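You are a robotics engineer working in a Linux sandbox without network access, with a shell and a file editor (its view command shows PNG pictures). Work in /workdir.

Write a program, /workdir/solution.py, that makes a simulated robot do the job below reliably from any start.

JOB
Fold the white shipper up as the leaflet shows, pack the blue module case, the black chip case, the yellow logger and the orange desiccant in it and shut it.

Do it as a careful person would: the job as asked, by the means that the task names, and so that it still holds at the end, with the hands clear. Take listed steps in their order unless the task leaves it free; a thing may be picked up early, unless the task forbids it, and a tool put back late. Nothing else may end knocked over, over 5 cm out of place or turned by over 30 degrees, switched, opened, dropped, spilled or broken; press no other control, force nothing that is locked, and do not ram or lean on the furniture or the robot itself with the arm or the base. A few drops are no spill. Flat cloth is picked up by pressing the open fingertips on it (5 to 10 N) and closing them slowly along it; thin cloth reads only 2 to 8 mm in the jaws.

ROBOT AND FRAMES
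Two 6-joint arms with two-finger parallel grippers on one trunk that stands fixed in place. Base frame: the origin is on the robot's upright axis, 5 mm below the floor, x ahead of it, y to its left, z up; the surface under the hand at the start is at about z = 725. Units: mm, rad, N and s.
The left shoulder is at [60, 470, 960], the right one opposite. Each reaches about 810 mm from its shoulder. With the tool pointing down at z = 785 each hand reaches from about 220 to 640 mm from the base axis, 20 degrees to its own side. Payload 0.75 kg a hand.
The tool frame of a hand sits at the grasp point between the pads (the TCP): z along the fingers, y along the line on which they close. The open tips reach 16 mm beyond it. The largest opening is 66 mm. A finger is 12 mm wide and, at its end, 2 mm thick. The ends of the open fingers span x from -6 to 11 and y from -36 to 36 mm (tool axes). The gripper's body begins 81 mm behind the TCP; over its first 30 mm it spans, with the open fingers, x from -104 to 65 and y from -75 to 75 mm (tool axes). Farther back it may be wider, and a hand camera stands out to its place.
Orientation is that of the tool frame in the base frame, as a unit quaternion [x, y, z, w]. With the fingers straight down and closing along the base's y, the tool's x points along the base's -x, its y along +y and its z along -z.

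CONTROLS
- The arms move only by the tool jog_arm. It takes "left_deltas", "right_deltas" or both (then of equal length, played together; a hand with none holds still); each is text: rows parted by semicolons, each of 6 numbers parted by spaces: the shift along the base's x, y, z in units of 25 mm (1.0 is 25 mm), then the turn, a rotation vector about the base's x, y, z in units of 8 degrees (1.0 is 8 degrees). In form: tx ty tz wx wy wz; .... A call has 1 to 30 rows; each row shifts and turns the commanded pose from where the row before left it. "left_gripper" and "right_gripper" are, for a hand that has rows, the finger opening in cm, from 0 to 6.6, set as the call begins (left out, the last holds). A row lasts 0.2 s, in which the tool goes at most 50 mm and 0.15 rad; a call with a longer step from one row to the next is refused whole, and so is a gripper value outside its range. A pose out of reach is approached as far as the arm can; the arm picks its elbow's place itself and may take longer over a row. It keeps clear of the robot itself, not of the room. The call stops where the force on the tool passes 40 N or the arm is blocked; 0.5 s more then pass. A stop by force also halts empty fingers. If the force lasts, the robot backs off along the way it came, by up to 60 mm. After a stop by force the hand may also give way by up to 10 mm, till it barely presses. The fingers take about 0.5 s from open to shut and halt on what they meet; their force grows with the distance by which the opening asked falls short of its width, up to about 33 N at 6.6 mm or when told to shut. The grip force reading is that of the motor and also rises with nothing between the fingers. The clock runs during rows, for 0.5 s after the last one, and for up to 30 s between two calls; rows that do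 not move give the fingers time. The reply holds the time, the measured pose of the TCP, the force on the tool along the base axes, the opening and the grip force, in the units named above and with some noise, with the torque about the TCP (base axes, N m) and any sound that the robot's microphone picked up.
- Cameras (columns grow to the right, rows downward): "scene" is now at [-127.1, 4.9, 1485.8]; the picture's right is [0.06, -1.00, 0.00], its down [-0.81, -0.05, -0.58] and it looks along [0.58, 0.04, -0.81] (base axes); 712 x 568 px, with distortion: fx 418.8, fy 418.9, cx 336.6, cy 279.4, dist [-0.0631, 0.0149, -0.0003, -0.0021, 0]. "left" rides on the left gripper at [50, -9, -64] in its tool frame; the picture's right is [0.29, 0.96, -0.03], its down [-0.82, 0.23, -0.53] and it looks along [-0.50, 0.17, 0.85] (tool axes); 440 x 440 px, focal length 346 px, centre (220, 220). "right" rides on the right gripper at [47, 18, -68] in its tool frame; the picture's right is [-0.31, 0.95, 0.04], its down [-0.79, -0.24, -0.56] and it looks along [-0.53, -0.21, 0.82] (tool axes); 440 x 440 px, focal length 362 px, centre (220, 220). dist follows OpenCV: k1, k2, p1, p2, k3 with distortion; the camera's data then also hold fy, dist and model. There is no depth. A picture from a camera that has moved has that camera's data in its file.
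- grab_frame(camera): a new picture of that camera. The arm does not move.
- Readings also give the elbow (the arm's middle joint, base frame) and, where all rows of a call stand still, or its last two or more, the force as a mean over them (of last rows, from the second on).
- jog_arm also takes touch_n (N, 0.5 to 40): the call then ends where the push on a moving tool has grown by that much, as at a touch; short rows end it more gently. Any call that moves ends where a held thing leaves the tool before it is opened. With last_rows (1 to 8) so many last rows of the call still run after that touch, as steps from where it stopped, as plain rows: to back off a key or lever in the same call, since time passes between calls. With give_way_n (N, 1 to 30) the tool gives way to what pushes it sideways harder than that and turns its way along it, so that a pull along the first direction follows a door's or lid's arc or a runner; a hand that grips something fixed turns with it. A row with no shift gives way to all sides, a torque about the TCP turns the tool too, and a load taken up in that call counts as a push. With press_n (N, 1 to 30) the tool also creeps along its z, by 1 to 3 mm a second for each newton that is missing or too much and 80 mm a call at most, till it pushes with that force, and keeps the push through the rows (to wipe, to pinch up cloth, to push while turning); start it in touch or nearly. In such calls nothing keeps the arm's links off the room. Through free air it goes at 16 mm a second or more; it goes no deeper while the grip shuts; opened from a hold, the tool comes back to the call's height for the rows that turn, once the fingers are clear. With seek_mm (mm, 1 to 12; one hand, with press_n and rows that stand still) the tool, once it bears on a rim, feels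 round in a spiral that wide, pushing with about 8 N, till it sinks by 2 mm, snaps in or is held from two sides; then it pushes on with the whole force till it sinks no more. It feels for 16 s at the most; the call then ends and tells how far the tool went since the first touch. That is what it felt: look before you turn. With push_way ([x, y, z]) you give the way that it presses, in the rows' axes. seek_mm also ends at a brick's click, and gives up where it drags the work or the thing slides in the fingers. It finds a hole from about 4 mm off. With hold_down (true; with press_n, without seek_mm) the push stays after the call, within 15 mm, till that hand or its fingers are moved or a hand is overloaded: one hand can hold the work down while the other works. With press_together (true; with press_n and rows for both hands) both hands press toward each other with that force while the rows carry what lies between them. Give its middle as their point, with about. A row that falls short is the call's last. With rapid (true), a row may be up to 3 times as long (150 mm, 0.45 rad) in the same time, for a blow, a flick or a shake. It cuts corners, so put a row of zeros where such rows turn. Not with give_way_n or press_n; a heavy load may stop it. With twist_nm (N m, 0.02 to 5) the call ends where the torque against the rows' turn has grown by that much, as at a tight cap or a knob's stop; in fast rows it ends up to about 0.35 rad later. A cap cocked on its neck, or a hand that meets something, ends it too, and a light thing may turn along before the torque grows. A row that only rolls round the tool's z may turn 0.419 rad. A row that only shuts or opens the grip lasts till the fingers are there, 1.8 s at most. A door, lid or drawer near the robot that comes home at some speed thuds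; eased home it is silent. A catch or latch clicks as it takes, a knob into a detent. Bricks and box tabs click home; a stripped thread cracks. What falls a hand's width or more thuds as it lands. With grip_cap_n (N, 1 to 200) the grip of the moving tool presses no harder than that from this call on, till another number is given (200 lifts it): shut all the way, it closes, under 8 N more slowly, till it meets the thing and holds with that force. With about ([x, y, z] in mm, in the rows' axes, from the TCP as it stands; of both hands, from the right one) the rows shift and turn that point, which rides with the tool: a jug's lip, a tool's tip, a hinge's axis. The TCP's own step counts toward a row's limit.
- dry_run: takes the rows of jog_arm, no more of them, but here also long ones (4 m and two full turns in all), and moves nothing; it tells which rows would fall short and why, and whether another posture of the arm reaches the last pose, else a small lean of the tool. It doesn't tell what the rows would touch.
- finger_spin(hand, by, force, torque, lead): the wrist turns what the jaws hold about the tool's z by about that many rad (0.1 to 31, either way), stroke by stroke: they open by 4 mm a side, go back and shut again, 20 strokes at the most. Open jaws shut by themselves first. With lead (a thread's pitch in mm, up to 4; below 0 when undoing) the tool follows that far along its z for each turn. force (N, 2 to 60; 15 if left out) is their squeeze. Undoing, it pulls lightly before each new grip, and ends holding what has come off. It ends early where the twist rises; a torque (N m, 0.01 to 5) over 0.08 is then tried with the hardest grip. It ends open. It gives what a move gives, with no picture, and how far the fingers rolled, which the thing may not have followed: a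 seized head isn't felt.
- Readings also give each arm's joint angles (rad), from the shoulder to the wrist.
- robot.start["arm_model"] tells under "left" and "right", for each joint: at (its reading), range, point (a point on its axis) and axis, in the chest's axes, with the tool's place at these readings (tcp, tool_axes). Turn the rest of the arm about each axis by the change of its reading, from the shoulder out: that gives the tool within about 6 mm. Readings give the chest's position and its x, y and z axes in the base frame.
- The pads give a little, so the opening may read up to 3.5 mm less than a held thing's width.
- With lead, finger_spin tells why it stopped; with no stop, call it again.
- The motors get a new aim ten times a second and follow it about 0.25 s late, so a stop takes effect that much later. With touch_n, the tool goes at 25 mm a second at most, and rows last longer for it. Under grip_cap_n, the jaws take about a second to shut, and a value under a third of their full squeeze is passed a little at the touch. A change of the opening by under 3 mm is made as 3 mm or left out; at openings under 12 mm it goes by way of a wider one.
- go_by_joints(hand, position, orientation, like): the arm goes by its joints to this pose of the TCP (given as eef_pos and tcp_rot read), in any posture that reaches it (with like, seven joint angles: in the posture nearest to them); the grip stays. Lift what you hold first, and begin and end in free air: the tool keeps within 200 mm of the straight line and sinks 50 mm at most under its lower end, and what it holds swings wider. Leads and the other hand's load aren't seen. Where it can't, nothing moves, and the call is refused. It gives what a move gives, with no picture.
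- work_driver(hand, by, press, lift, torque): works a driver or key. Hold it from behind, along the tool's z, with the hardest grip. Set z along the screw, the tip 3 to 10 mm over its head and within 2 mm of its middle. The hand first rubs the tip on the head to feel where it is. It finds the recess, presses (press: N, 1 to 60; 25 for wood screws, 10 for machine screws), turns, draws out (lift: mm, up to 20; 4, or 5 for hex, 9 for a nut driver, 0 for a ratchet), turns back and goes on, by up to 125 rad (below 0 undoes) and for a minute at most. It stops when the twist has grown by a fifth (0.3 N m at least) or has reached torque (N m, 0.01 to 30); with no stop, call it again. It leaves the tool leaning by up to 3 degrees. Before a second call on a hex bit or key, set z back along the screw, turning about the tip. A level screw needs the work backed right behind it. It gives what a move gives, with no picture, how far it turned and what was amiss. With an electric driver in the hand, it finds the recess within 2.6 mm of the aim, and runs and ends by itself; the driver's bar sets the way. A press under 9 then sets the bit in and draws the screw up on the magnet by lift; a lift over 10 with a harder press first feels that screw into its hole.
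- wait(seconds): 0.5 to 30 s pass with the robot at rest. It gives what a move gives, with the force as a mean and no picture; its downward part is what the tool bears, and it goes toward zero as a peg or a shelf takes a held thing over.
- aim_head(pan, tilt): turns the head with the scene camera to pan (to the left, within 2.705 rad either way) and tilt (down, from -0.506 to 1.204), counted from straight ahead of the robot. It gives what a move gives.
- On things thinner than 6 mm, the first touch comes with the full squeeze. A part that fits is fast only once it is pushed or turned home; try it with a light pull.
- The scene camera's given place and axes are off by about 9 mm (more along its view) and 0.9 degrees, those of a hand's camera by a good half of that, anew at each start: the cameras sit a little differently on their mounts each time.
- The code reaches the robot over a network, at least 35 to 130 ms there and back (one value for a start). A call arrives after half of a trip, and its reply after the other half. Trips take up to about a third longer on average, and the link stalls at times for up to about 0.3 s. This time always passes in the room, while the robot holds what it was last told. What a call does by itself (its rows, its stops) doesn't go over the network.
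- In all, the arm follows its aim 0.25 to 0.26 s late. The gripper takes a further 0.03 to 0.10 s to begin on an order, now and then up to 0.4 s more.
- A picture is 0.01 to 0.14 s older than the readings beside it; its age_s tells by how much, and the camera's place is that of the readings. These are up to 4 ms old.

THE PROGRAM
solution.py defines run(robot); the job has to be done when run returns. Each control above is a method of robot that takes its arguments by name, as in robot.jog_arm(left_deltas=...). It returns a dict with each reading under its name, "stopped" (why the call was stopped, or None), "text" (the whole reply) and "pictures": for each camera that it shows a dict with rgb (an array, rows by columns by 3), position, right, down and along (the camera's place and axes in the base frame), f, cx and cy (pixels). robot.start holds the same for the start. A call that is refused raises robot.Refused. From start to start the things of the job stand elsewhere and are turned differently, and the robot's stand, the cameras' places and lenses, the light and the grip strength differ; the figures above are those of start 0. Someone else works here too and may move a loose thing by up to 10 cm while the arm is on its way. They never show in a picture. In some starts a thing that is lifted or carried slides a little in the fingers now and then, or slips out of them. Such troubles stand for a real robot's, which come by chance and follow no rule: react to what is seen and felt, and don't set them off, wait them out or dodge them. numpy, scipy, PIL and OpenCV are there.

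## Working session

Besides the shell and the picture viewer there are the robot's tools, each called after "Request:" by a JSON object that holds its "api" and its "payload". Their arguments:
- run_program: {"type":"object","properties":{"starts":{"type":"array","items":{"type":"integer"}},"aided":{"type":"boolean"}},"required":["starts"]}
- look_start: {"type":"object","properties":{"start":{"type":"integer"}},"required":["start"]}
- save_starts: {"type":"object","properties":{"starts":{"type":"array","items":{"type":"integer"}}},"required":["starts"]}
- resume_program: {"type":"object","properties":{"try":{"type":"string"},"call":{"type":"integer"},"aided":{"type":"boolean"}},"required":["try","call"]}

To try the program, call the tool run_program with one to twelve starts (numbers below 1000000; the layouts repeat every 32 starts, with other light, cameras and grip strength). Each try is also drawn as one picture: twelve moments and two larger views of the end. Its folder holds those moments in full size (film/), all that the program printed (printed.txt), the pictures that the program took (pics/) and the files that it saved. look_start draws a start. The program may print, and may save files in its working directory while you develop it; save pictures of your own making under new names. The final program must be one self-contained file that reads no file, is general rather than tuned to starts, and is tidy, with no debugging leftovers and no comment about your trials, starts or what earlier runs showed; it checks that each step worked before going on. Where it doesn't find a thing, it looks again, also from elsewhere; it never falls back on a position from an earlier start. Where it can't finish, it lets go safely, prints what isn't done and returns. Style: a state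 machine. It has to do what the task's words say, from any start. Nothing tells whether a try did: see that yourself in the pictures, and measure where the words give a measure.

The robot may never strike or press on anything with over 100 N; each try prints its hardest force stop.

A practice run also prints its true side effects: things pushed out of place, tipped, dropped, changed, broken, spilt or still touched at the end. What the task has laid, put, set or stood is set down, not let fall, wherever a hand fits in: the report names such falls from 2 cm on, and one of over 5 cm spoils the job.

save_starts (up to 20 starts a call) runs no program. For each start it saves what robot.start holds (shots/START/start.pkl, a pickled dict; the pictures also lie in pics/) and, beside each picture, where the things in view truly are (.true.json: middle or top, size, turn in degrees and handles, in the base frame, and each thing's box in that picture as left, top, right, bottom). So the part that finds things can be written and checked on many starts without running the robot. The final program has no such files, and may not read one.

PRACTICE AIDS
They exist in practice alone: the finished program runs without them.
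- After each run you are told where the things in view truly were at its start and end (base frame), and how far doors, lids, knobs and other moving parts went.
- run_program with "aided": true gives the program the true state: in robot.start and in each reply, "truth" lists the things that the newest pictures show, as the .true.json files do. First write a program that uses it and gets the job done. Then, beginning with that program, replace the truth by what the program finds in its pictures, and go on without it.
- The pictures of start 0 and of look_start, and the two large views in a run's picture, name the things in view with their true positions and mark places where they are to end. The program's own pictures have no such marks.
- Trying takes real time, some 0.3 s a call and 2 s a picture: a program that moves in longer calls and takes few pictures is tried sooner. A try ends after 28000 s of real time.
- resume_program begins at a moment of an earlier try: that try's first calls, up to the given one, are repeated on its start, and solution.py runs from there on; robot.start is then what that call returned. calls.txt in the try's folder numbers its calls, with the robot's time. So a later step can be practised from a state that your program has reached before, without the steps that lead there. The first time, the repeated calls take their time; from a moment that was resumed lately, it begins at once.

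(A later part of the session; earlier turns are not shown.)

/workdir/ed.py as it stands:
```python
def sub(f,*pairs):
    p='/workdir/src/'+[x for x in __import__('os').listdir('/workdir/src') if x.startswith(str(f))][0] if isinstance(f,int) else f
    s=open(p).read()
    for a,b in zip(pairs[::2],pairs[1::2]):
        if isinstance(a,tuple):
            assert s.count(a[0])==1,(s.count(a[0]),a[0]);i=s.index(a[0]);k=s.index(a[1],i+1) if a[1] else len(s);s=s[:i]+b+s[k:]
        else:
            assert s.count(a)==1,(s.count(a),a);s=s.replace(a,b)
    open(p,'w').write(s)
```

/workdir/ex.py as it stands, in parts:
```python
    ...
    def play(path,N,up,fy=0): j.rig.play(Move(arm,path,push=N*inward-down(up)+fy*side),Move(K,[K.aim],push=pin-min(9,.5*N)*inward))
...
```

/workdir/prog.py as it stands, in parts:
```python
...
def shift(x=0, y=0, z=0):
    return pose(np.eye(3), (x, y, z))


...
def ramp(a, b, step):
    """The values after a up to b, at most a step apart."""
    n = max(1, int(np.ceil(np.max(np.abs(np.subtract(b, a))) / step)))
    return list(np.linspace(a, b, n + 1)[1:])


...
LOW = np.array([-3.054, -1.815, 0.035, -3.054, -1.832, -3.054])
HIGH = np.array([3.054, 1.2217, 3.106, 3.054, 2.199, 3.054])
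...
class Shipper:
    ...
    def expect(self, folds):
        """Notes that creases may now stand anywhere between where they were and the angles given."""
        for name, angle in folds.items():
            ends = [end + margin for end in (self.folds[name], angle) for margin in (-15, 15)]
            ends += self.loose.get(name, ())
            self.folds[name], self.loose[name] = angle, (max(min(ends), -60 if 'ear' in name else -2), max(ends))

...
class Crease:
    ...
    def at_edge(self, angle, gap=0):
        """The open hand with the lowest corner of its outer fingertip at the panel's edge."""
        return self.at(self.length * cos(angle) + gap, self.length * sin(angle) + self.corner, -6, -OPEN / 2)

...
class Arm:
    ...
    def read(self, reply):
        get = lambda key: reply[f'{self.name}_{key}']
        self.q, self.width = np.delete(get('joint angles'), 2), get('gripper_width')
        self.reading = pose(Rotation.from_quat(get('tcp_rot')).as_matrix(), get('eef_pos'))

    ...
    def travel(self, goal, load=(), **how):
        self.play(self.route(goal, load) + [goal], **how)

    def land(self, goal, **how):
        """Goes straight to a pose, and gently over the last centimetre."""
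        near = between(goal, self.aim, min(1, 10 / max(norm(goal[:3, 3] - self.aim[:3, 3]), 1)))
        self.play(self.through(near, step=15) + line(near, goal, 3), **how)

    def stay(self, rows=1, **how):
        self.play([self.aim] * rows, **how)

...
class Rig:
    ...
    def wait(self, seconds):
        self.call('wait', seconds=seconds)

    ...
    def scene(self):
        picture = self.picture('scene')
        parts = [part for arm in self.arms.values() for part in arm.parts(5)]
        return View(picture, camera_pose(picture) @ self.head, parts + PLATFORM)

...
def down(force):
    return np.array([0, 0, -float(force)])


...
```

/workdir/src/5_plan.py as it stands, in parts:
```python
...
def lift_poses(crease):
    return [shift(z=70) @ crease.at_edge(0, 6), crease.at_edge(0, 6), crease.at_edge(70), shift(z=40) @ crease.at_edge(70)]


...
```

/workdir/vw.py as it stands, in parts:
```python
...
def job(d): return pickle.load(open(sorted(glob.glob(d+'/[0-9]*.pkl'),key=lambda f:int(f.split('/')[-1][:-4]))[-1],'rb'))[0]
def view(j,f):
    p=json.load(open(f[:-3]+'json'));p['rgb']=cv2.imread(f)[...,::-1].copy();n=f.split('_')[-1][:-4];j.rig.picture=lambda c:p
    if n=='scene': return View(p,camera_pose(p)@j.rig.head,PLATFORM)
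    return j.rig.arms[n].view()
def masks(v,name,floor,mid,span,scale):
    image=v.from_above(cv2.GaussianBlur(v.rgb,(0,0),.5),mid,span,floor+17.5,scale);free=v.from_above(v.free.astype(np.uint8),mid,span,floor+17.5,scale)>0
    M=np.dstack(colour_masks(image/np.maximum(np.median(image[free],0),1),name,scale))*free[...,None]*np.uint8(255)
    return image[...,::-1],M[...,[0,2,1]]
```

```bash
cd /workdir; sed -n '/^# -* items/,$p' src/3_vision.py; grep -n "def \|^class " src/3_vision.py; sed -n 1,32p src/5_plan.py; cat vw.py; cat lp.py
```

```text
7:class View:
10:    def __init__(self, picture, camera, parts=()):
25:    def pixels(self, points):
36:    def cells(self, pixels):
41:    def edges(self, seen, folds, only=NAMES):
45:    def best(self, candidates, edges, play):
57:    def match(self, seen, edges, reach):
75:    def misfit(self, seen, edges, reach):
80:        def distances(other, folds=None):
85:    def support(self, seen, folds, only=NAMES, reach=1.4, full=1):
90:    def from_above(self, image, middle, span, height, scale):
97:def solve(residuals, start, noise):
99:    def cost(x):
105:def slides(xs, ys, yaws):
113:def around(half, step):
117:def fit_shipper(view, frame, folds, loose=(), only=NAMES):
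119:    def state(x):
123:    def seen(x):
134:def search_shipper(view, frame, folds, span=None, yaws=around(42, 6), only=NAMES):
144:def find_fold(view, frame, folds, name, limits, only):
152:def measure_shipper(view, frame, folds, limits):
163:def settle(view, seen, edges, spread, reaches):
172:def settle_scene(view, frame):
177:def find_blank(view):
189:def find_camera(view, frame):
201:def find_fingers(views, mount):
212:def calibrate(scene, sights, mounts, fingers, frame):
220:    def errors(x):
226:    def seen(x):
232:    def gaps(x):
256:def colour_masks(image, name, scale):
268:def grown(mask, by):
272:def find_item(view, name, floor, middle, span, scale):
299:def is_bare(view, spot, half):

# ---------------------------------------------------------------- planning

def viewpoints(arm, frame, count):
    """Poses from which a hand's camera sees the blank, with the wrist set as variously as may be."""
    chance, options = np.random.default_rng(0), []
    for _ in range(1500):
        target = apply(frame, chance.uniform([-60, -100, 0], [60, 220, 0]))
        way = target - shoulder(arm.name)
        swing, lean, roll, distance = chance.uniform([-0.9, -0.3, -2.0, 230], [0.9, 0.8, 2.0, 360])
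        axes = rz(np.arctan2(way[1], way[0]) + swing) @ ry(np.pi - lean) @ rz(roll)
        sight = axes @ arm.mount[:3, :3] @ unit(np.array([0, -0.2, 1]))
        tip = pose(axes, target - distance * sight - axes @ arm.mount[:3, 3])
        hand = apply(tip, np.vstack(HAND_PARTS))
        if (sight[2] < -0.6 and lowest(tip) > TABLE + 80 and 200 < hand[:, 0].min() and hand[:, 0].max() < 620
                and arm.ease(tip) == 1):
            options.append(arm.joints(tip))
    if len(options) < count:
        raise Setback('the hands cannot look at the blank')
    chosen = options[:1]
    while len(chosen) < count:
        chosen.append(max(options, key=lambda q: norm(np.array(chosen) - q, axis=1).min()))
    return [forward(arm.name, q) for q in sorted(chosen, key=lambda q: q[3] + q[5])]


def easiest(options, least=-0.3):
    """Of (ease, choice) pairs in order of preference, the first choice that is about as easy as any."""
    options = list(options)
    most = max(ease for ease, _ in options)
    if most < least:
        raise Setback('no hand reaches it')
    return next(choice for ease, choice in options if ease >= min(most - 0.05, 0.6))
import sys,glob,json,pickle;sys.path.insert(0,'/workdir')
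from harness import *
def job(d): return pickle.load(open(sorted(glob.glob(d+'/[0-9]*.pkl'),key=lambda f:int(f.split('/')[-1][:-4]))[-1],'rb'))[0]
def view(j,f):
    p=json.load(open(f[:-3]+'json'));p['rgb']=cv2.imread(f)[...,::-1].copy();n=f.split('_')[-1][:-4];j.rig.picture=lambda c:p
    if n=='scene': return View(p,camera_pose(p)@j.rig.head,PLATFORM)
    return j.rig.arms[n].view()
def masks(v,name,floor,mid,span,scale):
    image=v.from_above(cv2.GaussianBlur(v.rgb,(0,0),.5),mid,span,floor+17.5,scale);free=v.from_above(v.free.astype(np.uint8),mid,span,floor+17.5,scale)>0
    M=np.dstack(colour_masks(image/np.maximum(np.median(image[free],0),1),name,scale))*free[...,None]*np.uint8(255)
    return image[...,::-1],M[...,[0,2,1]]
#!/usr/bin/env python3
"""lp.py run: finger corner (u,z) minus aim at the end of each lift call"""
import sys,glob;sys.path.insert(0,'/workdir')
from harness import *
for d in sorted(sum((glob.glob(f'/workdir/runs/{a}*') for a in sys.argv[1:]),[])):
  L=pickle.load(open(d+'/log.pkl','rb'));G=[]
  for e in L:
    if any(w[0]=='lift' for w in e['where']):
        if e['w']<10: G[-1][0].setdefault('H',[]).append(norm(e['F']));continue
        if not G or [w for w in e['where'] if w[0]=='lift'][0][1]<[w for w in G[-1][-1]['where'] if w[0]=='lift'][0][1]: G.append([])
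        G[-1].append(e)
  for g in G:
    e=g[-1];b=Shipper(e['B']);f=e['flaws'];tip=lambda q:f.root@forward(e['h'],q+f.joints);g0=g[0];g=[x for x in g if x['push'].any()][1:]
    P=lambda c,q:max(c.place(tip(q)@shift(9,s*33,0)) for s in(1,-1))
    c=min((Crease(b,n,0,0,0) for n in ('far side','near side','front wall','far wing','near wing','flap')),key=lambda c:abs(P(c,g[0]['target'])[0]-c.length-6))
    print(d[-7:],g[0]['n'],e['h'][0],ab(c.name),'lean%.0f'%deg(np.arccos(-tip(g[0]['target'])[2,2])),'N%.0f'%norm(g[1]['push'][:2]),*['(%.1f %.1f %.0f)'%(*np.subtract(P(c,x['q']),P(c,x['target'])),(tip(x['q'])-tip(x['target']))[:3,3]@b.way(*np.abs(c.axis))) for x in g],'H%.0f'%max(g0.get('H',[0])),'F%.0f'%max(norm(x['F']) for x in g))
```

```bash
cd /workdir; sed -n 1,162p src/3_vision.py; echo ...; sed -n 245,305p src/3_vision.py
```

```text
# ---------------------------------------------------------------- seeing

HEAD_SPREAD = np.array([6, 6, 9, 0.016, 0.016, 0.016])
MOUNT_SPREAD = 0.55 * HEAD_SPREAD


class View:
    """A picture, the pose of its camera and the part of it that the robot does not cover."""

    def __init__(self, picture, camera, parts=()):
        self.rgb, self.camera = np.asarray(picture['rgb']), camera
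        self.focal = np.array([picture['f'], picture.get('fy') or picture['f']])
        self.centre = np.array([picture['cx'], picture['cy']]) - 0.5
        self.lens = np.array(picture.get('dist', np.zeros(5)), float)
        self.gray = cv2.GaussianBlur(self.rgb.min(2).astype(np.float32), (0, 0), 0.6) + 5
        free = np.zeros(self.gray.shape, np.uint8)
        free[4:-4, 4:-4] = 1
        for part in parts:
            points = apply(inv(camera), part)
            ahead = points[points[:, 2] > 10]
            if len(ahead) > 2:
                cv2.fillConvexPoly(free, cv2.convexHull(self.pixels(ahead).astype(np.int32)), 0)
        self.free = free > 0

    def pixels(self, points):
        """Where points of the camera's frame show."""
        x, y = np.moveaxis(points[..., :2] / np.maximum(points[..., 2:], 1), -1, 0)
        if self.lens.any():
            k1, k2, p1, p2, k3 = self.lens
            x, y = x.clip(-2, 2), y.clip(-2, 2)
            r = np.minimum(x * x + y * y, 3)
            x, y = x * k + 2 * p1 * x * y + p2 * (r + 2 * x * x), y * k + 2 * p2 * x * y + p1 * (r + 2 * y * y)
        return np.stack([x, y], -1) * self.focal + self.centre

    def cells(self, pixels):
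        rows, columns = self.gray.shape
        whole = np.rint(pixels).astype(int)
        return whole[..., 1].clip(0, rows - 1), whole[..., 0].clip(0, columns - 1)

    def edges(self, seen, folds, only=NAMES):
        """The shipper's borders, where `seen` is its pose in the camera's frame."""
        return shipper_edges(folds, inv(seen)[:3, 3], self.focal[0], only)

    def best(self, candidates, edges, play):
        """The candidate for `seen` that has most card inside the outline and table outside it."""
        some = np.flatnonzero(edges.step)[::3]
        band = np.array([edges.place[some] + s * play * edges.across[some] for s in (-1, 1)]).reshape(-1, 3)
        level, scores = np.log(cv2.GaussianBlur(self.gray, (0, 0), 1.5)), []
        for batch in np.array_split(candidates, len(candidates) // 1000 + 1):
            cells = self.cells(self.pixels(band @ batch[:, :3, :3].transpose(0, 2, 1) + batch[:, None, :3, 3]))
            inside, outside = np.split(level[cells], 2, 1)
            free = np.logical_and(*np.split(self.free[cells], 2, 1))
            scores.append(((inside - outside).clip(-0.2, 0.35) * free).sum(1))
        return candidates[np.concatenate(scores).argmax()]

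    def match(self, seen, edges, reach):
        """For each border point: the edge's pixel, its normal, how clear it is, whether it is in view."""
        at = self.pixels(apply(seen, edges.place))
        normal = unit(self.pixels(apply(seen, edges.place + edges.across)) - at)
        offsets = np.arange(-reach, reach + 0.01, 0.2)
        gray = []
        for side in (-1, 0, 1):
            p = at[:, None] + (offsets + side * edges.breadth[:, None])[..., None] * normal[:, None]
            gray.append(map_coordinates(self.gray, [p[..., 1], p[..., 0]], order=3, prefilter=False))
        inner, middle, outer = gray
        groove = (inner + outer) / 2 - middle - 0.3 * np.abs(inner - outer)
        strength = np.where(edges.step[:, None], inner - outer, np.maximum(groove, 0.4 * (outer - inner)))
        peak = (strength * (1 - 0.3 * (offsets / max(reach, 5)) ** 2)).argmax(1)
        found = at + offsets[peak][:, None] * normal
        shown = self.free[self.cells(at)] & self.free[self.cells(found)]
        clear = strength.max(1) / (middle.max(1) + 1) / np.where(edges.step, 0.07, 0.035)
        return found, normal, clear * (shown & (peak > 0) & (peak < len(offsets) - 1)), shown

    def misfit(self, seen, edges, reach):
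        """A function of `seen` and the folds: the borders' distances from the edges found near them."""
        found, normal, clear, _ = self.match(seen, edges, reach)
        good = clear > 1

        def distances(other, folds=None):
            place = edges.place if folds is None else folded(folds, edges.panel, edges.flat)
            return ((self.pixels(apply(other, place[good])) - found[good]) * normal[good]).sum(1)
        return distances

    def support(self, seen, folds, only=NAMES, reach=1.4, full=1):
        """How many border points lie on an edge, faint ones counting less, and how many are in view."""
        clear, shown = self.match(seen, self.edges(seen, folds, only), reach)[2:]
        return np.minimum(clear[clear > 1] / full, 1).sum(), shown.sum()

    def from_above(self, image, middle, span, height, scale):
        """An image of this view, laid out on a level plane: rows along x, columns along y."""
        x, y = np.meshgrid(*[np.arange(m - s, m + s, scale) for m, s in zip(middle, span)], indexing='ij')
        at = self.pixels(apply(inv(self.camera), np.stack([x, y, x * 0 + height], -1))).astype(np.float32)
        return cv2.remap(image, at[..., 0], at[..., 1], cv2.INTER_LINEAR)


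def solve(residuals, start, noise):
    """A robust fit of unknowns that are each expected within 1 of zero."""
    def cost(x):
        r = residuals(x) / noise
        return np.r_[np.sign(r) * np.sqrt(np.log1p(r * r)), x]
    return least_squares(cost, start, method='lm', xtol=1e-4, ftol=1e-5).x


def slides(xs, ys, yaws):
    """Every combination of shifts and turns in the table's plane."""
    grid = corners(xs, ys, rad(yaws))
    out = np.tile(np.eye(4), (len(grid), 1, 1))
    out[:, :3, :3], out[:, :2, 3] = turn(grid * [0, 0, 1]), grid[:, :2]
    return out


def around(half, step):
    return np.arange(-half, half + step / 2, step)


def fit_shipper(view, frame, folds, loose=(), only=NAMES):
    """Refines the shipper's place on the table and the angles of the loose creases."""
    def state(x):
        angles = {name: folds[name] + 5 * d for name, d in zip(loose, x[3:])}
        return frame @ pose(rz(0.04 * x[2]), [8 * x[0], 8 * x[1], 0]), {**folds, **angles}

    def seen(x):
        placed, angles = state(x)
        return inv(view.camera) @ placed, angles

    x = np.zeros(3 + len(loose))
    for reach in (2, 1.4) if loose else (4, 2, 1.4):
        distances = view.misfit(seen(x)[0], view.edges(*seen(x), only), reach)
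        x = solve(lambda x: distances(*seen(x)), x, reach / 3)
    return state(x)


def search_shipper(view, frame, folds, span=None, yaws=around(42, 6), only=NAMES):
    """Looks for the shipper round a place: roughly over a span, if one is given, and then finely."""
    seen = inv(view.camera) @ frame
    if span:
        seen = view.best(seen @ slides(around(span[0], 14), around(span[1], 14), yaws),
                         view.edges(seen, folds, only), 14)
    seen = view.best(seen @ slides(around(16, 4), around(16, 4), around(6, 1)), view.edges(seen, folds, only), 5)
    return fit_shipper(view, view.camera @ seen, folds, only=only)[0]


def find_fold(view, frame, folds, name, limits, only):
    """The angle of one crease at which the borders of the panels given lie best on edges."""
    angles = np.arange(*limits, 2.0)
    found, shown = np.transpose([view.support(inv(view.camera) @ frame, {**folds, name: angle}, only, 1.2, 4)
                                 for angle in angles])
    return angles[np.argmax((found - 0.3 * shown) / (shown.max() + 12) - np.abs(angles - folds[name]) / 600)]


def measure_shipper(view, frame, folds, limits):
    """The share of its borders that lie on edges, the shipper's place and its folds, each within its limits."""
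    loose, folds = [name for name in NAMES if name in limits], dict(folds)
    for k, name in enumerate(loose):
        known = [panel for panel in hanging_on([name]) if panel not in hanging_on(loose[k + 1:])]
        folds[name] = find_fold(view, frame, folds, name, limits[name], known + [PANELS[name].parent])
    frame, folds = fit_shipper(view, frame, folds, loose)
    found, shown = view.support(inv(view.camera) @ frame, folds)
    return found / max(shown, 50), frame, folds


...
    supports = [view.support(s, {}, reach=2.5) for view, s in zip(views, seen(x))]
    return *errors(x), sum(found > 0.6 * shown for found, shown in supports)


ITEMS = {'blue module case': (100, 38), 'black chip case': (58, 48),
         'yellow logger': (77, 41), 'orange desiccant': (48, 48)}
BLUE, BLACK, YELLOW, ORANGE = ITEMS
ITEM_HEIGHT = 17.5
Item = namedtuple('Item', 'name place yaw size')


def colour_masks(image, name, scale):
    """Which pixels have the item's colour, the red of the cases' bands and the white of the labels."""
    hue, saturation, value = np.moveaxis(cv2.cvtColor(image.astype(np.float32), cv2.COLOR_RGB2HSV), -1, 0)
    vivid = (saturation > 0.36) & (value > 0.55)
    ground = cv2.medianBlur((60 * value).clip(0, 255).astype(np.uint8), int(55 / scale) * 2 + 1) / 60
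    dark = value < (0.9 * cv2.GaussianBlur(value, (0, 0), 3)).clip(0.4 * ground, 0.7 * ground)
    tinted = (saturation > np.interp(scale, (1, 2), (0.36, 0.25))) & (value > 0.55)
    own = {BLUE: tinted & (hue > 195) & (hue < 265), BLACK: ~vivid & dark,
           YELLOW: vivid & (hue > 37) & (hue < 70), ORANGE: vivid & (hue > 11) & (hue < 35)}[name]
    return own, vivid & ((hue > 265) | (hue < 11)) & (name in (BLUE, BLACK)), ~vivid & (value > 1.25)


def grown(mask, by):
    return cv2.dilate(mask.astype(np.uint8), np.ones((2 * by + 1,) * 2, np.uint8))


def find_item(view, name, floor, middle, span, scale):
    """The item on a level floor within a window of the base frame, or None."""
    top = floor + ITEM_HEIGHT
    image = view.from_above(cv2.GaussianBlur(view.rgb, (0, 0), 0.5), middle, span, top, scale)
    free = view.from_above(view.free.astype(np.uint8), middle, span, top, scale) > 0
    if free.mean() < 0.05:
        return None
    own, red, white = colour_masks(np.where(free[..., None], image / (np.median(image[free], 0) + 1), 1), name, scale)
    mask = (own | red) & free
    _, labels, stats, _ = cv2.connectedComponentsWithStats(grown(mask | white & grown(mask, 4), 1))
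    eye, best, least = view.camera[:3, 3], None, 0.4
    for label in np.flatnonzero(stats[1:, cv2.CC_STAT_AREA] * scale ** 2 > 800) + 1:
        blob = mask & (labels == label)
        if own[blob].mean() < 0.25 or name == BLACK and red[blob].sum() * scale ** 2 < 60:
            continue
        above = cv2.convexHull((np.argwhere(blob) * scale + middle - span).astype(np.float32))
        below = (eye[:2] + (above - eye[:2]) * (eye[2] - floor) / (eye[2] - top)).astype(np.float32)
        area, footprint = cv2.intersectConvexConvex(above, below)
        if area > 300:
            place, size, yaw = cv2.minAreaRect(footprint)
            size, yaw = np.sort(size)[::-1] + scale, yaw + 90 * (size[0] < size[1])
            misfit = np.abs(np.log(size / ITEMS[name])).max()
            if misfit < least:
                best, least = Item(name, np.r_[place, floor], yaw, size), misfit
    return best


def is_bare(view, spot, half):
    """Whether a square of the table shows whole and has nothing on it."""
    image, free = (view.from_above(layer, spot[:2], (half, half), spot[2], 4)
                   for layer in (view.rgb, view.free.astype(np.uint8)))
    level = np.log(cv2.GaussianBlur(image.astype(np.float32), (0, 0), 1) + 5)
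    return free.all() and np.abs(level - np.median(level, (0, 1))).max() < 0.22
```

```bash
cd /workdir; export OMP_NUM_THREADS=1 OPENBLAS_NUM_THREADS=1; python3 - <<'E'
from ed import sub
sub(6,("        inward, pinning = -force * self.box.way","        self.rig.play(Move(arm, [arm.aim], push=down(0))"),
'''        inward, pinning, bending = -self.box.way(*crease.out), holder.push, 200 / crease.length

        def push(angle, along):
            return (along * cos(angle) + bending * sin(angle)) * inward + down(along * sin(angle) - bending * cos(angle))

        arm.travel(shift(z=70) @ crease.at_edge(0), grip=OPEN)
        arm.land(crease.at_edge(0))
        arm.stay(3, push=down(7))
        felt = shift(z=(arm.tip - arm.aim)[2, 3])
        self.box.expect(dict.fromkeys(crease.joints, 0.48 * most / len(crease.joints)))
        self.rig.play(Move(arm, [arm.aim] * 5, push=force * inward + down(force / 2)),
                      Move(holder, [holder.aim], push=pinning - min(8, force / 2) * inward))
        arm.stay(4, push=force * inward + down(2))
        arm.play([felt @ crease.at_edge(angle) for angle in ramp(0, 12, 130 / crease.length)], push=push(12, force))
        self.rig.wait(DWELL)
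        for start, end, along in ((12, 35, force), (35, most, 0.7 * force)):
            arm.play([felt @ crease.at_edge(a) for a in ramp(start, end, 130 / crease.length)], push=push(end, along))
''',
"(9, 11, 7, 13, None)","(14, 16, 12, 18, 14, 16, None)",
"force * min(1, 75 / crease.length))","2 + force * min(1, 55 / crease.length))",
"most=70, least=20","most=70, least=14")
sub(2,"def at_edge(self, angle, gap=0):","def at_edge(self, angle):",
"with the lowest corner of its outer fingertip at the panel's edge","with the lowest corner of its outer fingertip just outside the panel's edge",
"cos(angle) + gap, self.length","cos(angle) + 5, self.length")
E
sed -i 's/at_edge(0, 6)/at_edge(0)/g' src/*.py; grep -n "at_edge" src/5_plan.py src/7_job.py; grep -rh "out of reach" runs/08*/out.txt | cut -c1-250 | sort | uniq | head; ls runs/088_start3/pics | tail -22; tail -12 runs/088_start3/out.txt | cut -c1-150
```

```text
src/5_plan.py:36:    return [shift(z=70) @ crease.at_edge(0), crease.at_edge(0), crease.at_edge(70), shift(z=40) @ crease.at_edge(70)]
src/7_job.py:90:        return min(self.front.ease(Crease(box, 'near side', -20, 37, -90).at_edge(0),
src/7_job.py:91:                                   Crease(box, 'far side', -20, 37, -90).at_edge(0),
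src/7_job.py:93:                   self.back.ease(Crease(box, 'near wing', 220, 30, 90).at_edge(0),
  !! 354 ["right hand out of reach, approached as far as the arm can: row 1 (row 1: the arm can't take that pose from this posture; short by 0.0 mm and 0.052 rad)"]
  SETBACK 354 right hand out of reach, approached as far as the arm can: row 1 (row 1: the arm can't take that pos [('lock', 1526), ('stay', 857), ('play', 833)]
561_left.json
561_left.png
563_left.json
563_left.png
565_left.json
565_left.png
567_right.json
567_right.png
569_right.json
569_right.png
571_right.json
571_right.png
573_right.json
573_right.png
575_right.json
575_right.png
576_scene.json
576_scene.png
577_left.json
577_left.png
578_right.json
578_right.png
  item 520 blue  None
  item 520 black None
  item 522 blue  None
  item 522 black None
  item 524 blue  None
  item 524 black None
  item 526 black None
  item 528 black None
  item 530 black None
  item 532 black None
  item 534 black None
  SETBACK 534 not found: black chip case [('pack', 1605), ('find_items', 1214)]
```

```bash
cd /workdir; export OMP_NUM_THREADS=1 OPENBLAS_NUM_THREADS=1; ls runs/088_start3/pics/*scene.png | tail -5; python3 - <<'E'
from vw import *
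d='runs/088_start3';j=job(d)
import glob
fs=sorted(glob.glob(d+'/pics/*scene.png'))
f=[x for x in fs if int(x.split('/')[-1][:3])<520][-1]
out=[]
for f in (f,d+'/pics/526_right.png' if os.path.exists(d+'/pics/526_right.png') else d+'/pics/526_left.png'):
  v=view(j,f);row=[]
  for name in (BLUE,BLACK):
    im,M=masks(v,name,j.box.floor,(480,0),(290,700),2)
    c=lambda a:cv2.resize(a[36:170,290:410],None,fx=2.5,fy=2.5,interpolation=0)
    row+=[c(im),c(M)] if name==BLUE else [c(M)]
  out.append(np.hstack(row))
cv2.imwrite('v/a.png',np.vstack(out))
E
```

```text
runs/088_start3/pics/516_scene.png
runs/088_start3/pics/529_scene.png
runs/088_start3/pics/542_scene.png
runs/088_start3/pics/555_scene.png
runs/088_start3/pics/576_scene.pngTraceback (most recent call last):
  File "<stdin>", line 8, in <module>
  File "/workdir/vw.py", line 5, in view
    p=json.load(open(f[:-3]+'json'));p['rgb']=cv2.imread(f)[...,::-1].copy();n=f.split('_')[-1][:-4];j.rig.picture=lambda c:p
                ~~~~^^^^^^^^^^^^^^^
FileNotFoundError: [Errno 2] No such file or directory: 'runs/088_start3/pics/526_left.json'
```

View /workdir/v/a.png

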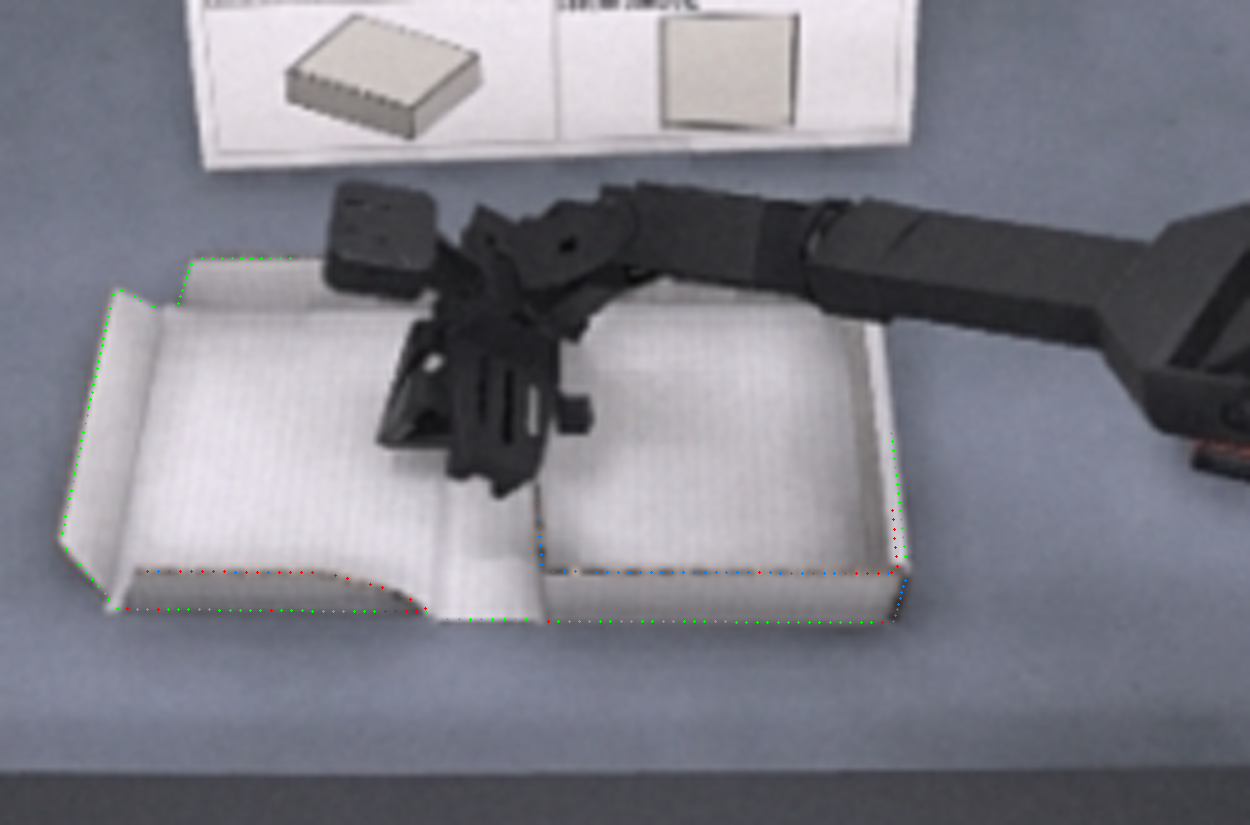

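```bash
cd /workdir; export OMP_NUM_THREADS=1 OPENBLAS_NUM_THREADS=1; python3 - <<'E'
from vw import *
d='runs/088_start3';j=job(d)
out=[]
for f in (d+'/pics/516_scene.png',):
  v=view(j,f);row=[]
  for name in (BLUE,BLACK):
    im,M=masks(v,name,j.box.floor,(480,0),(290,700),2)
    c=lambda a:cv2.resize(a[36:170,290:410],None,fx=2.5,fy=2.5,interpolation=0)
    row+=[c(im),c(M)] if name==BLUE else [c(M)]
  out.append(np.hstack(row))
cv2.imwrite('v/b.png',np.vstack(out))
E
```

```text
(no output)
```

View /workdir/v/b.png

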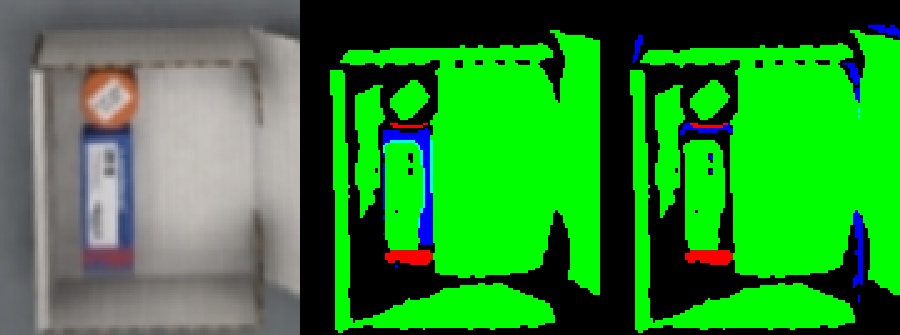

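```bash
cd /workdir; export OMP_NUM_THREADS=1 OPENBLAS_NUM_THREADS=1; grep -l "shut" runs/0[78]*/out.txt; grep -c "pack" runs/08[278]*/out.txt; cat > pk.py <<'E'
from vw import *
import glob
def packed_views(pat):
  for d in sorted(sum((glob.glob('runs/'+p+'*') for p in pat),[])):
    t=open(d+'/out.txt').read().split('\n');n=[int(l.split()[0]) for l in t if l.endswith(' pack')]
    if not n: continue
    e=[int(l.split()[0]) for l in t if l.endswith(' shut')] or [9999]
    j=job(d)
    for f in sorted(glob.glob(d+'/pics/*scene.png')):
      if n[0]<int(f.split('/')[-1].split('_')[0])<=e[0]: yield d,j,f
if __name__=='__main__':
  last={d:(j,f) for d,j,f in packed_views(sys.argv[1:])};out=[]
  for d,(j,f) in last.items():
    v=view(j,f);row=[];print(f)
    for name in (BLUE,BLACK):
      im,M=masks(v,name,j.box.floor,(480,0),(290,700),2)
      c=lambda a:cv2.resize(a[40:160,300:400],None,fx=2,fy=2,interpolation=0)
      row+=[c(im),c(M)] if name==BLUE else [c(M)]
    out.append(np.vstack(row))
  cv2.imwrite('v/b.png',np.hstack(out))
E
python3 pk.py 075 082 087 088
```

```text
runs/075_start10/out.txt
runs/087_start2/out.txt
runs/082_start1/out.txt:0
runs/082_start2/out.txt:0
runs/082_start3/out.txt:0
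runs/082_start39/out.txt:0
runs/087_start1/out.txt:4
runs/087_start2/out.txt:1
runs/088_start28/out.txt:0
runs/088_start3/out.txt:2
runs/088_start39/out.txt:0
runs/088_start4/out.txt:0
runs/075_start10/pics/500_scene.png
runs/087_start1/pics/534_scene.png
runs/087_start2/pics/532_scene.png
runs/088_start3/pics/576_scene.png
```

View /workdir/v/b.png

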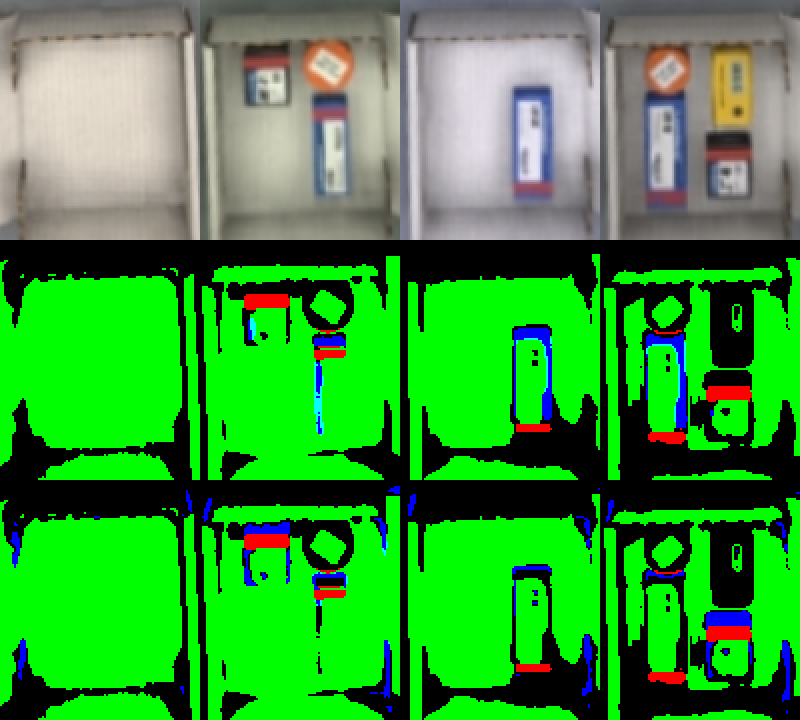

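```bash
cd /workdir; export OMP_NUM_THREADS=1 OPENBLAS_NUM_THREADS=1; python3 - <<'E'
from harness import *
np.set_printoptions(precision=3)
L=pickle.load(open('runs/088_start4/log.pkl','rb'))
print(LOW,HIGH)
for e in L:
    if 350<=e['n']<=358: print(e['n'],e['h'],e['rows'],e['asked'],e['q'],e['push'],e['where'][1:2])
E
grep -A12 " lock" runs/088_start4/out.txt | cut -c1-170; sed -n '/^35[2-4]/p' runs/088_start4/calls.txt | cut -c1-400
```

```text
[-3.054 -1.815  0.035 -3.054 -1.832 -3.054] [3.054 1.222 3.106 3.054 2.199 3.054]
350 right 3 [ 0.719  0.991  1.03  -0.042  1.357  0.73 ] [ 0.728  0.97   1.052 -0.017  1.337  0.693] [  0.   0. -12.] [('lock', 1523)]
351 right 3 [0.654 0.847 1.255 0.108 1.121 0.589] [0.679 0.869 1.251 0.113 1.112 0.586] [  0.   0. -12.] [('lock', 1523)]
352 right 4 [ 0.727  1.013  0.991 -0.062  1.399  0.745] [ 0.738  1.002  1.005 -0.04   1.388  0.709] [  0.   0. -12.] [('lock', 1523)]
353 right 4 [ 0.727  0.99   0.979 -0.067  1.408  0.745] [ 0.74   1.012  0.986 -0.045  1.401  0.712] [ 0.  0. -0.] [('lock', 1525)]
354 right 3 [ 0.727  0.99   0.979 -0.067  1.408  0.745] [ 0.738  1.011  0.986 -0.038  1.401  0.696] [ 0.  0. -0.] [('lock', 1526)]
326 lock
  !! 339 ['stopped in row 2 (right hand): the held thing left the tool; the commanded pose is now the measured one']
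  !! 352 ['heard: click, click']
  !! 354 ["right hand out of reach, approached as far as the arm can: row 1 (row 1: the arm can't take that pose from this posture; short by 0.0 mm and 0.052 rad)"]
  SETBACK 354 right hand out of reach, approached as far as the arm can: row 1 (row 1: the arm can't take that pos [('lock', 1526), ('stay', 857), ('play', 833)]
352 832.0 s jog_arm
353 833.5 s jog_arm
354 835.3 s jog_arm
```

```bash
cd /workdir; grep -rhoE "out of reach.{0,200}" runs/*/printed.txt runs/*/out.txt 2>/dev/null | sed -E 's/[0-9]+(\.[0-9]+)?/N/g' | sed -E 's/(N, )+N/N/g' | cut -c1-200 | sort | uniq -c | sort -rn | head -8
```

```text
      7 out of reach, approached as far as the arm can: row N (row N: joint N at its end (N is at the shoulder); short by N mm and N rad)']
      4 out of reach, approached as far as the arm can: row N (row N: the arm can't take that pose from this posture; short by N mm and N rad)"]
      1 out of reach, approached as far as the arm can: row N (row N: the arm would meet the robot's body; short by N mm and N rad)"]
      1 out of reach, approached as far as the arm can: row N (row N: the arm can't take that pose from this posture; short by N mm and N rad)", 'stops so far: N, the hardest at N N']
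      1 out of reach, approached as far as the arm can: row N (row N: the arm can't take that pos [('lock', N), ('stay', N), ('play', N)]
```

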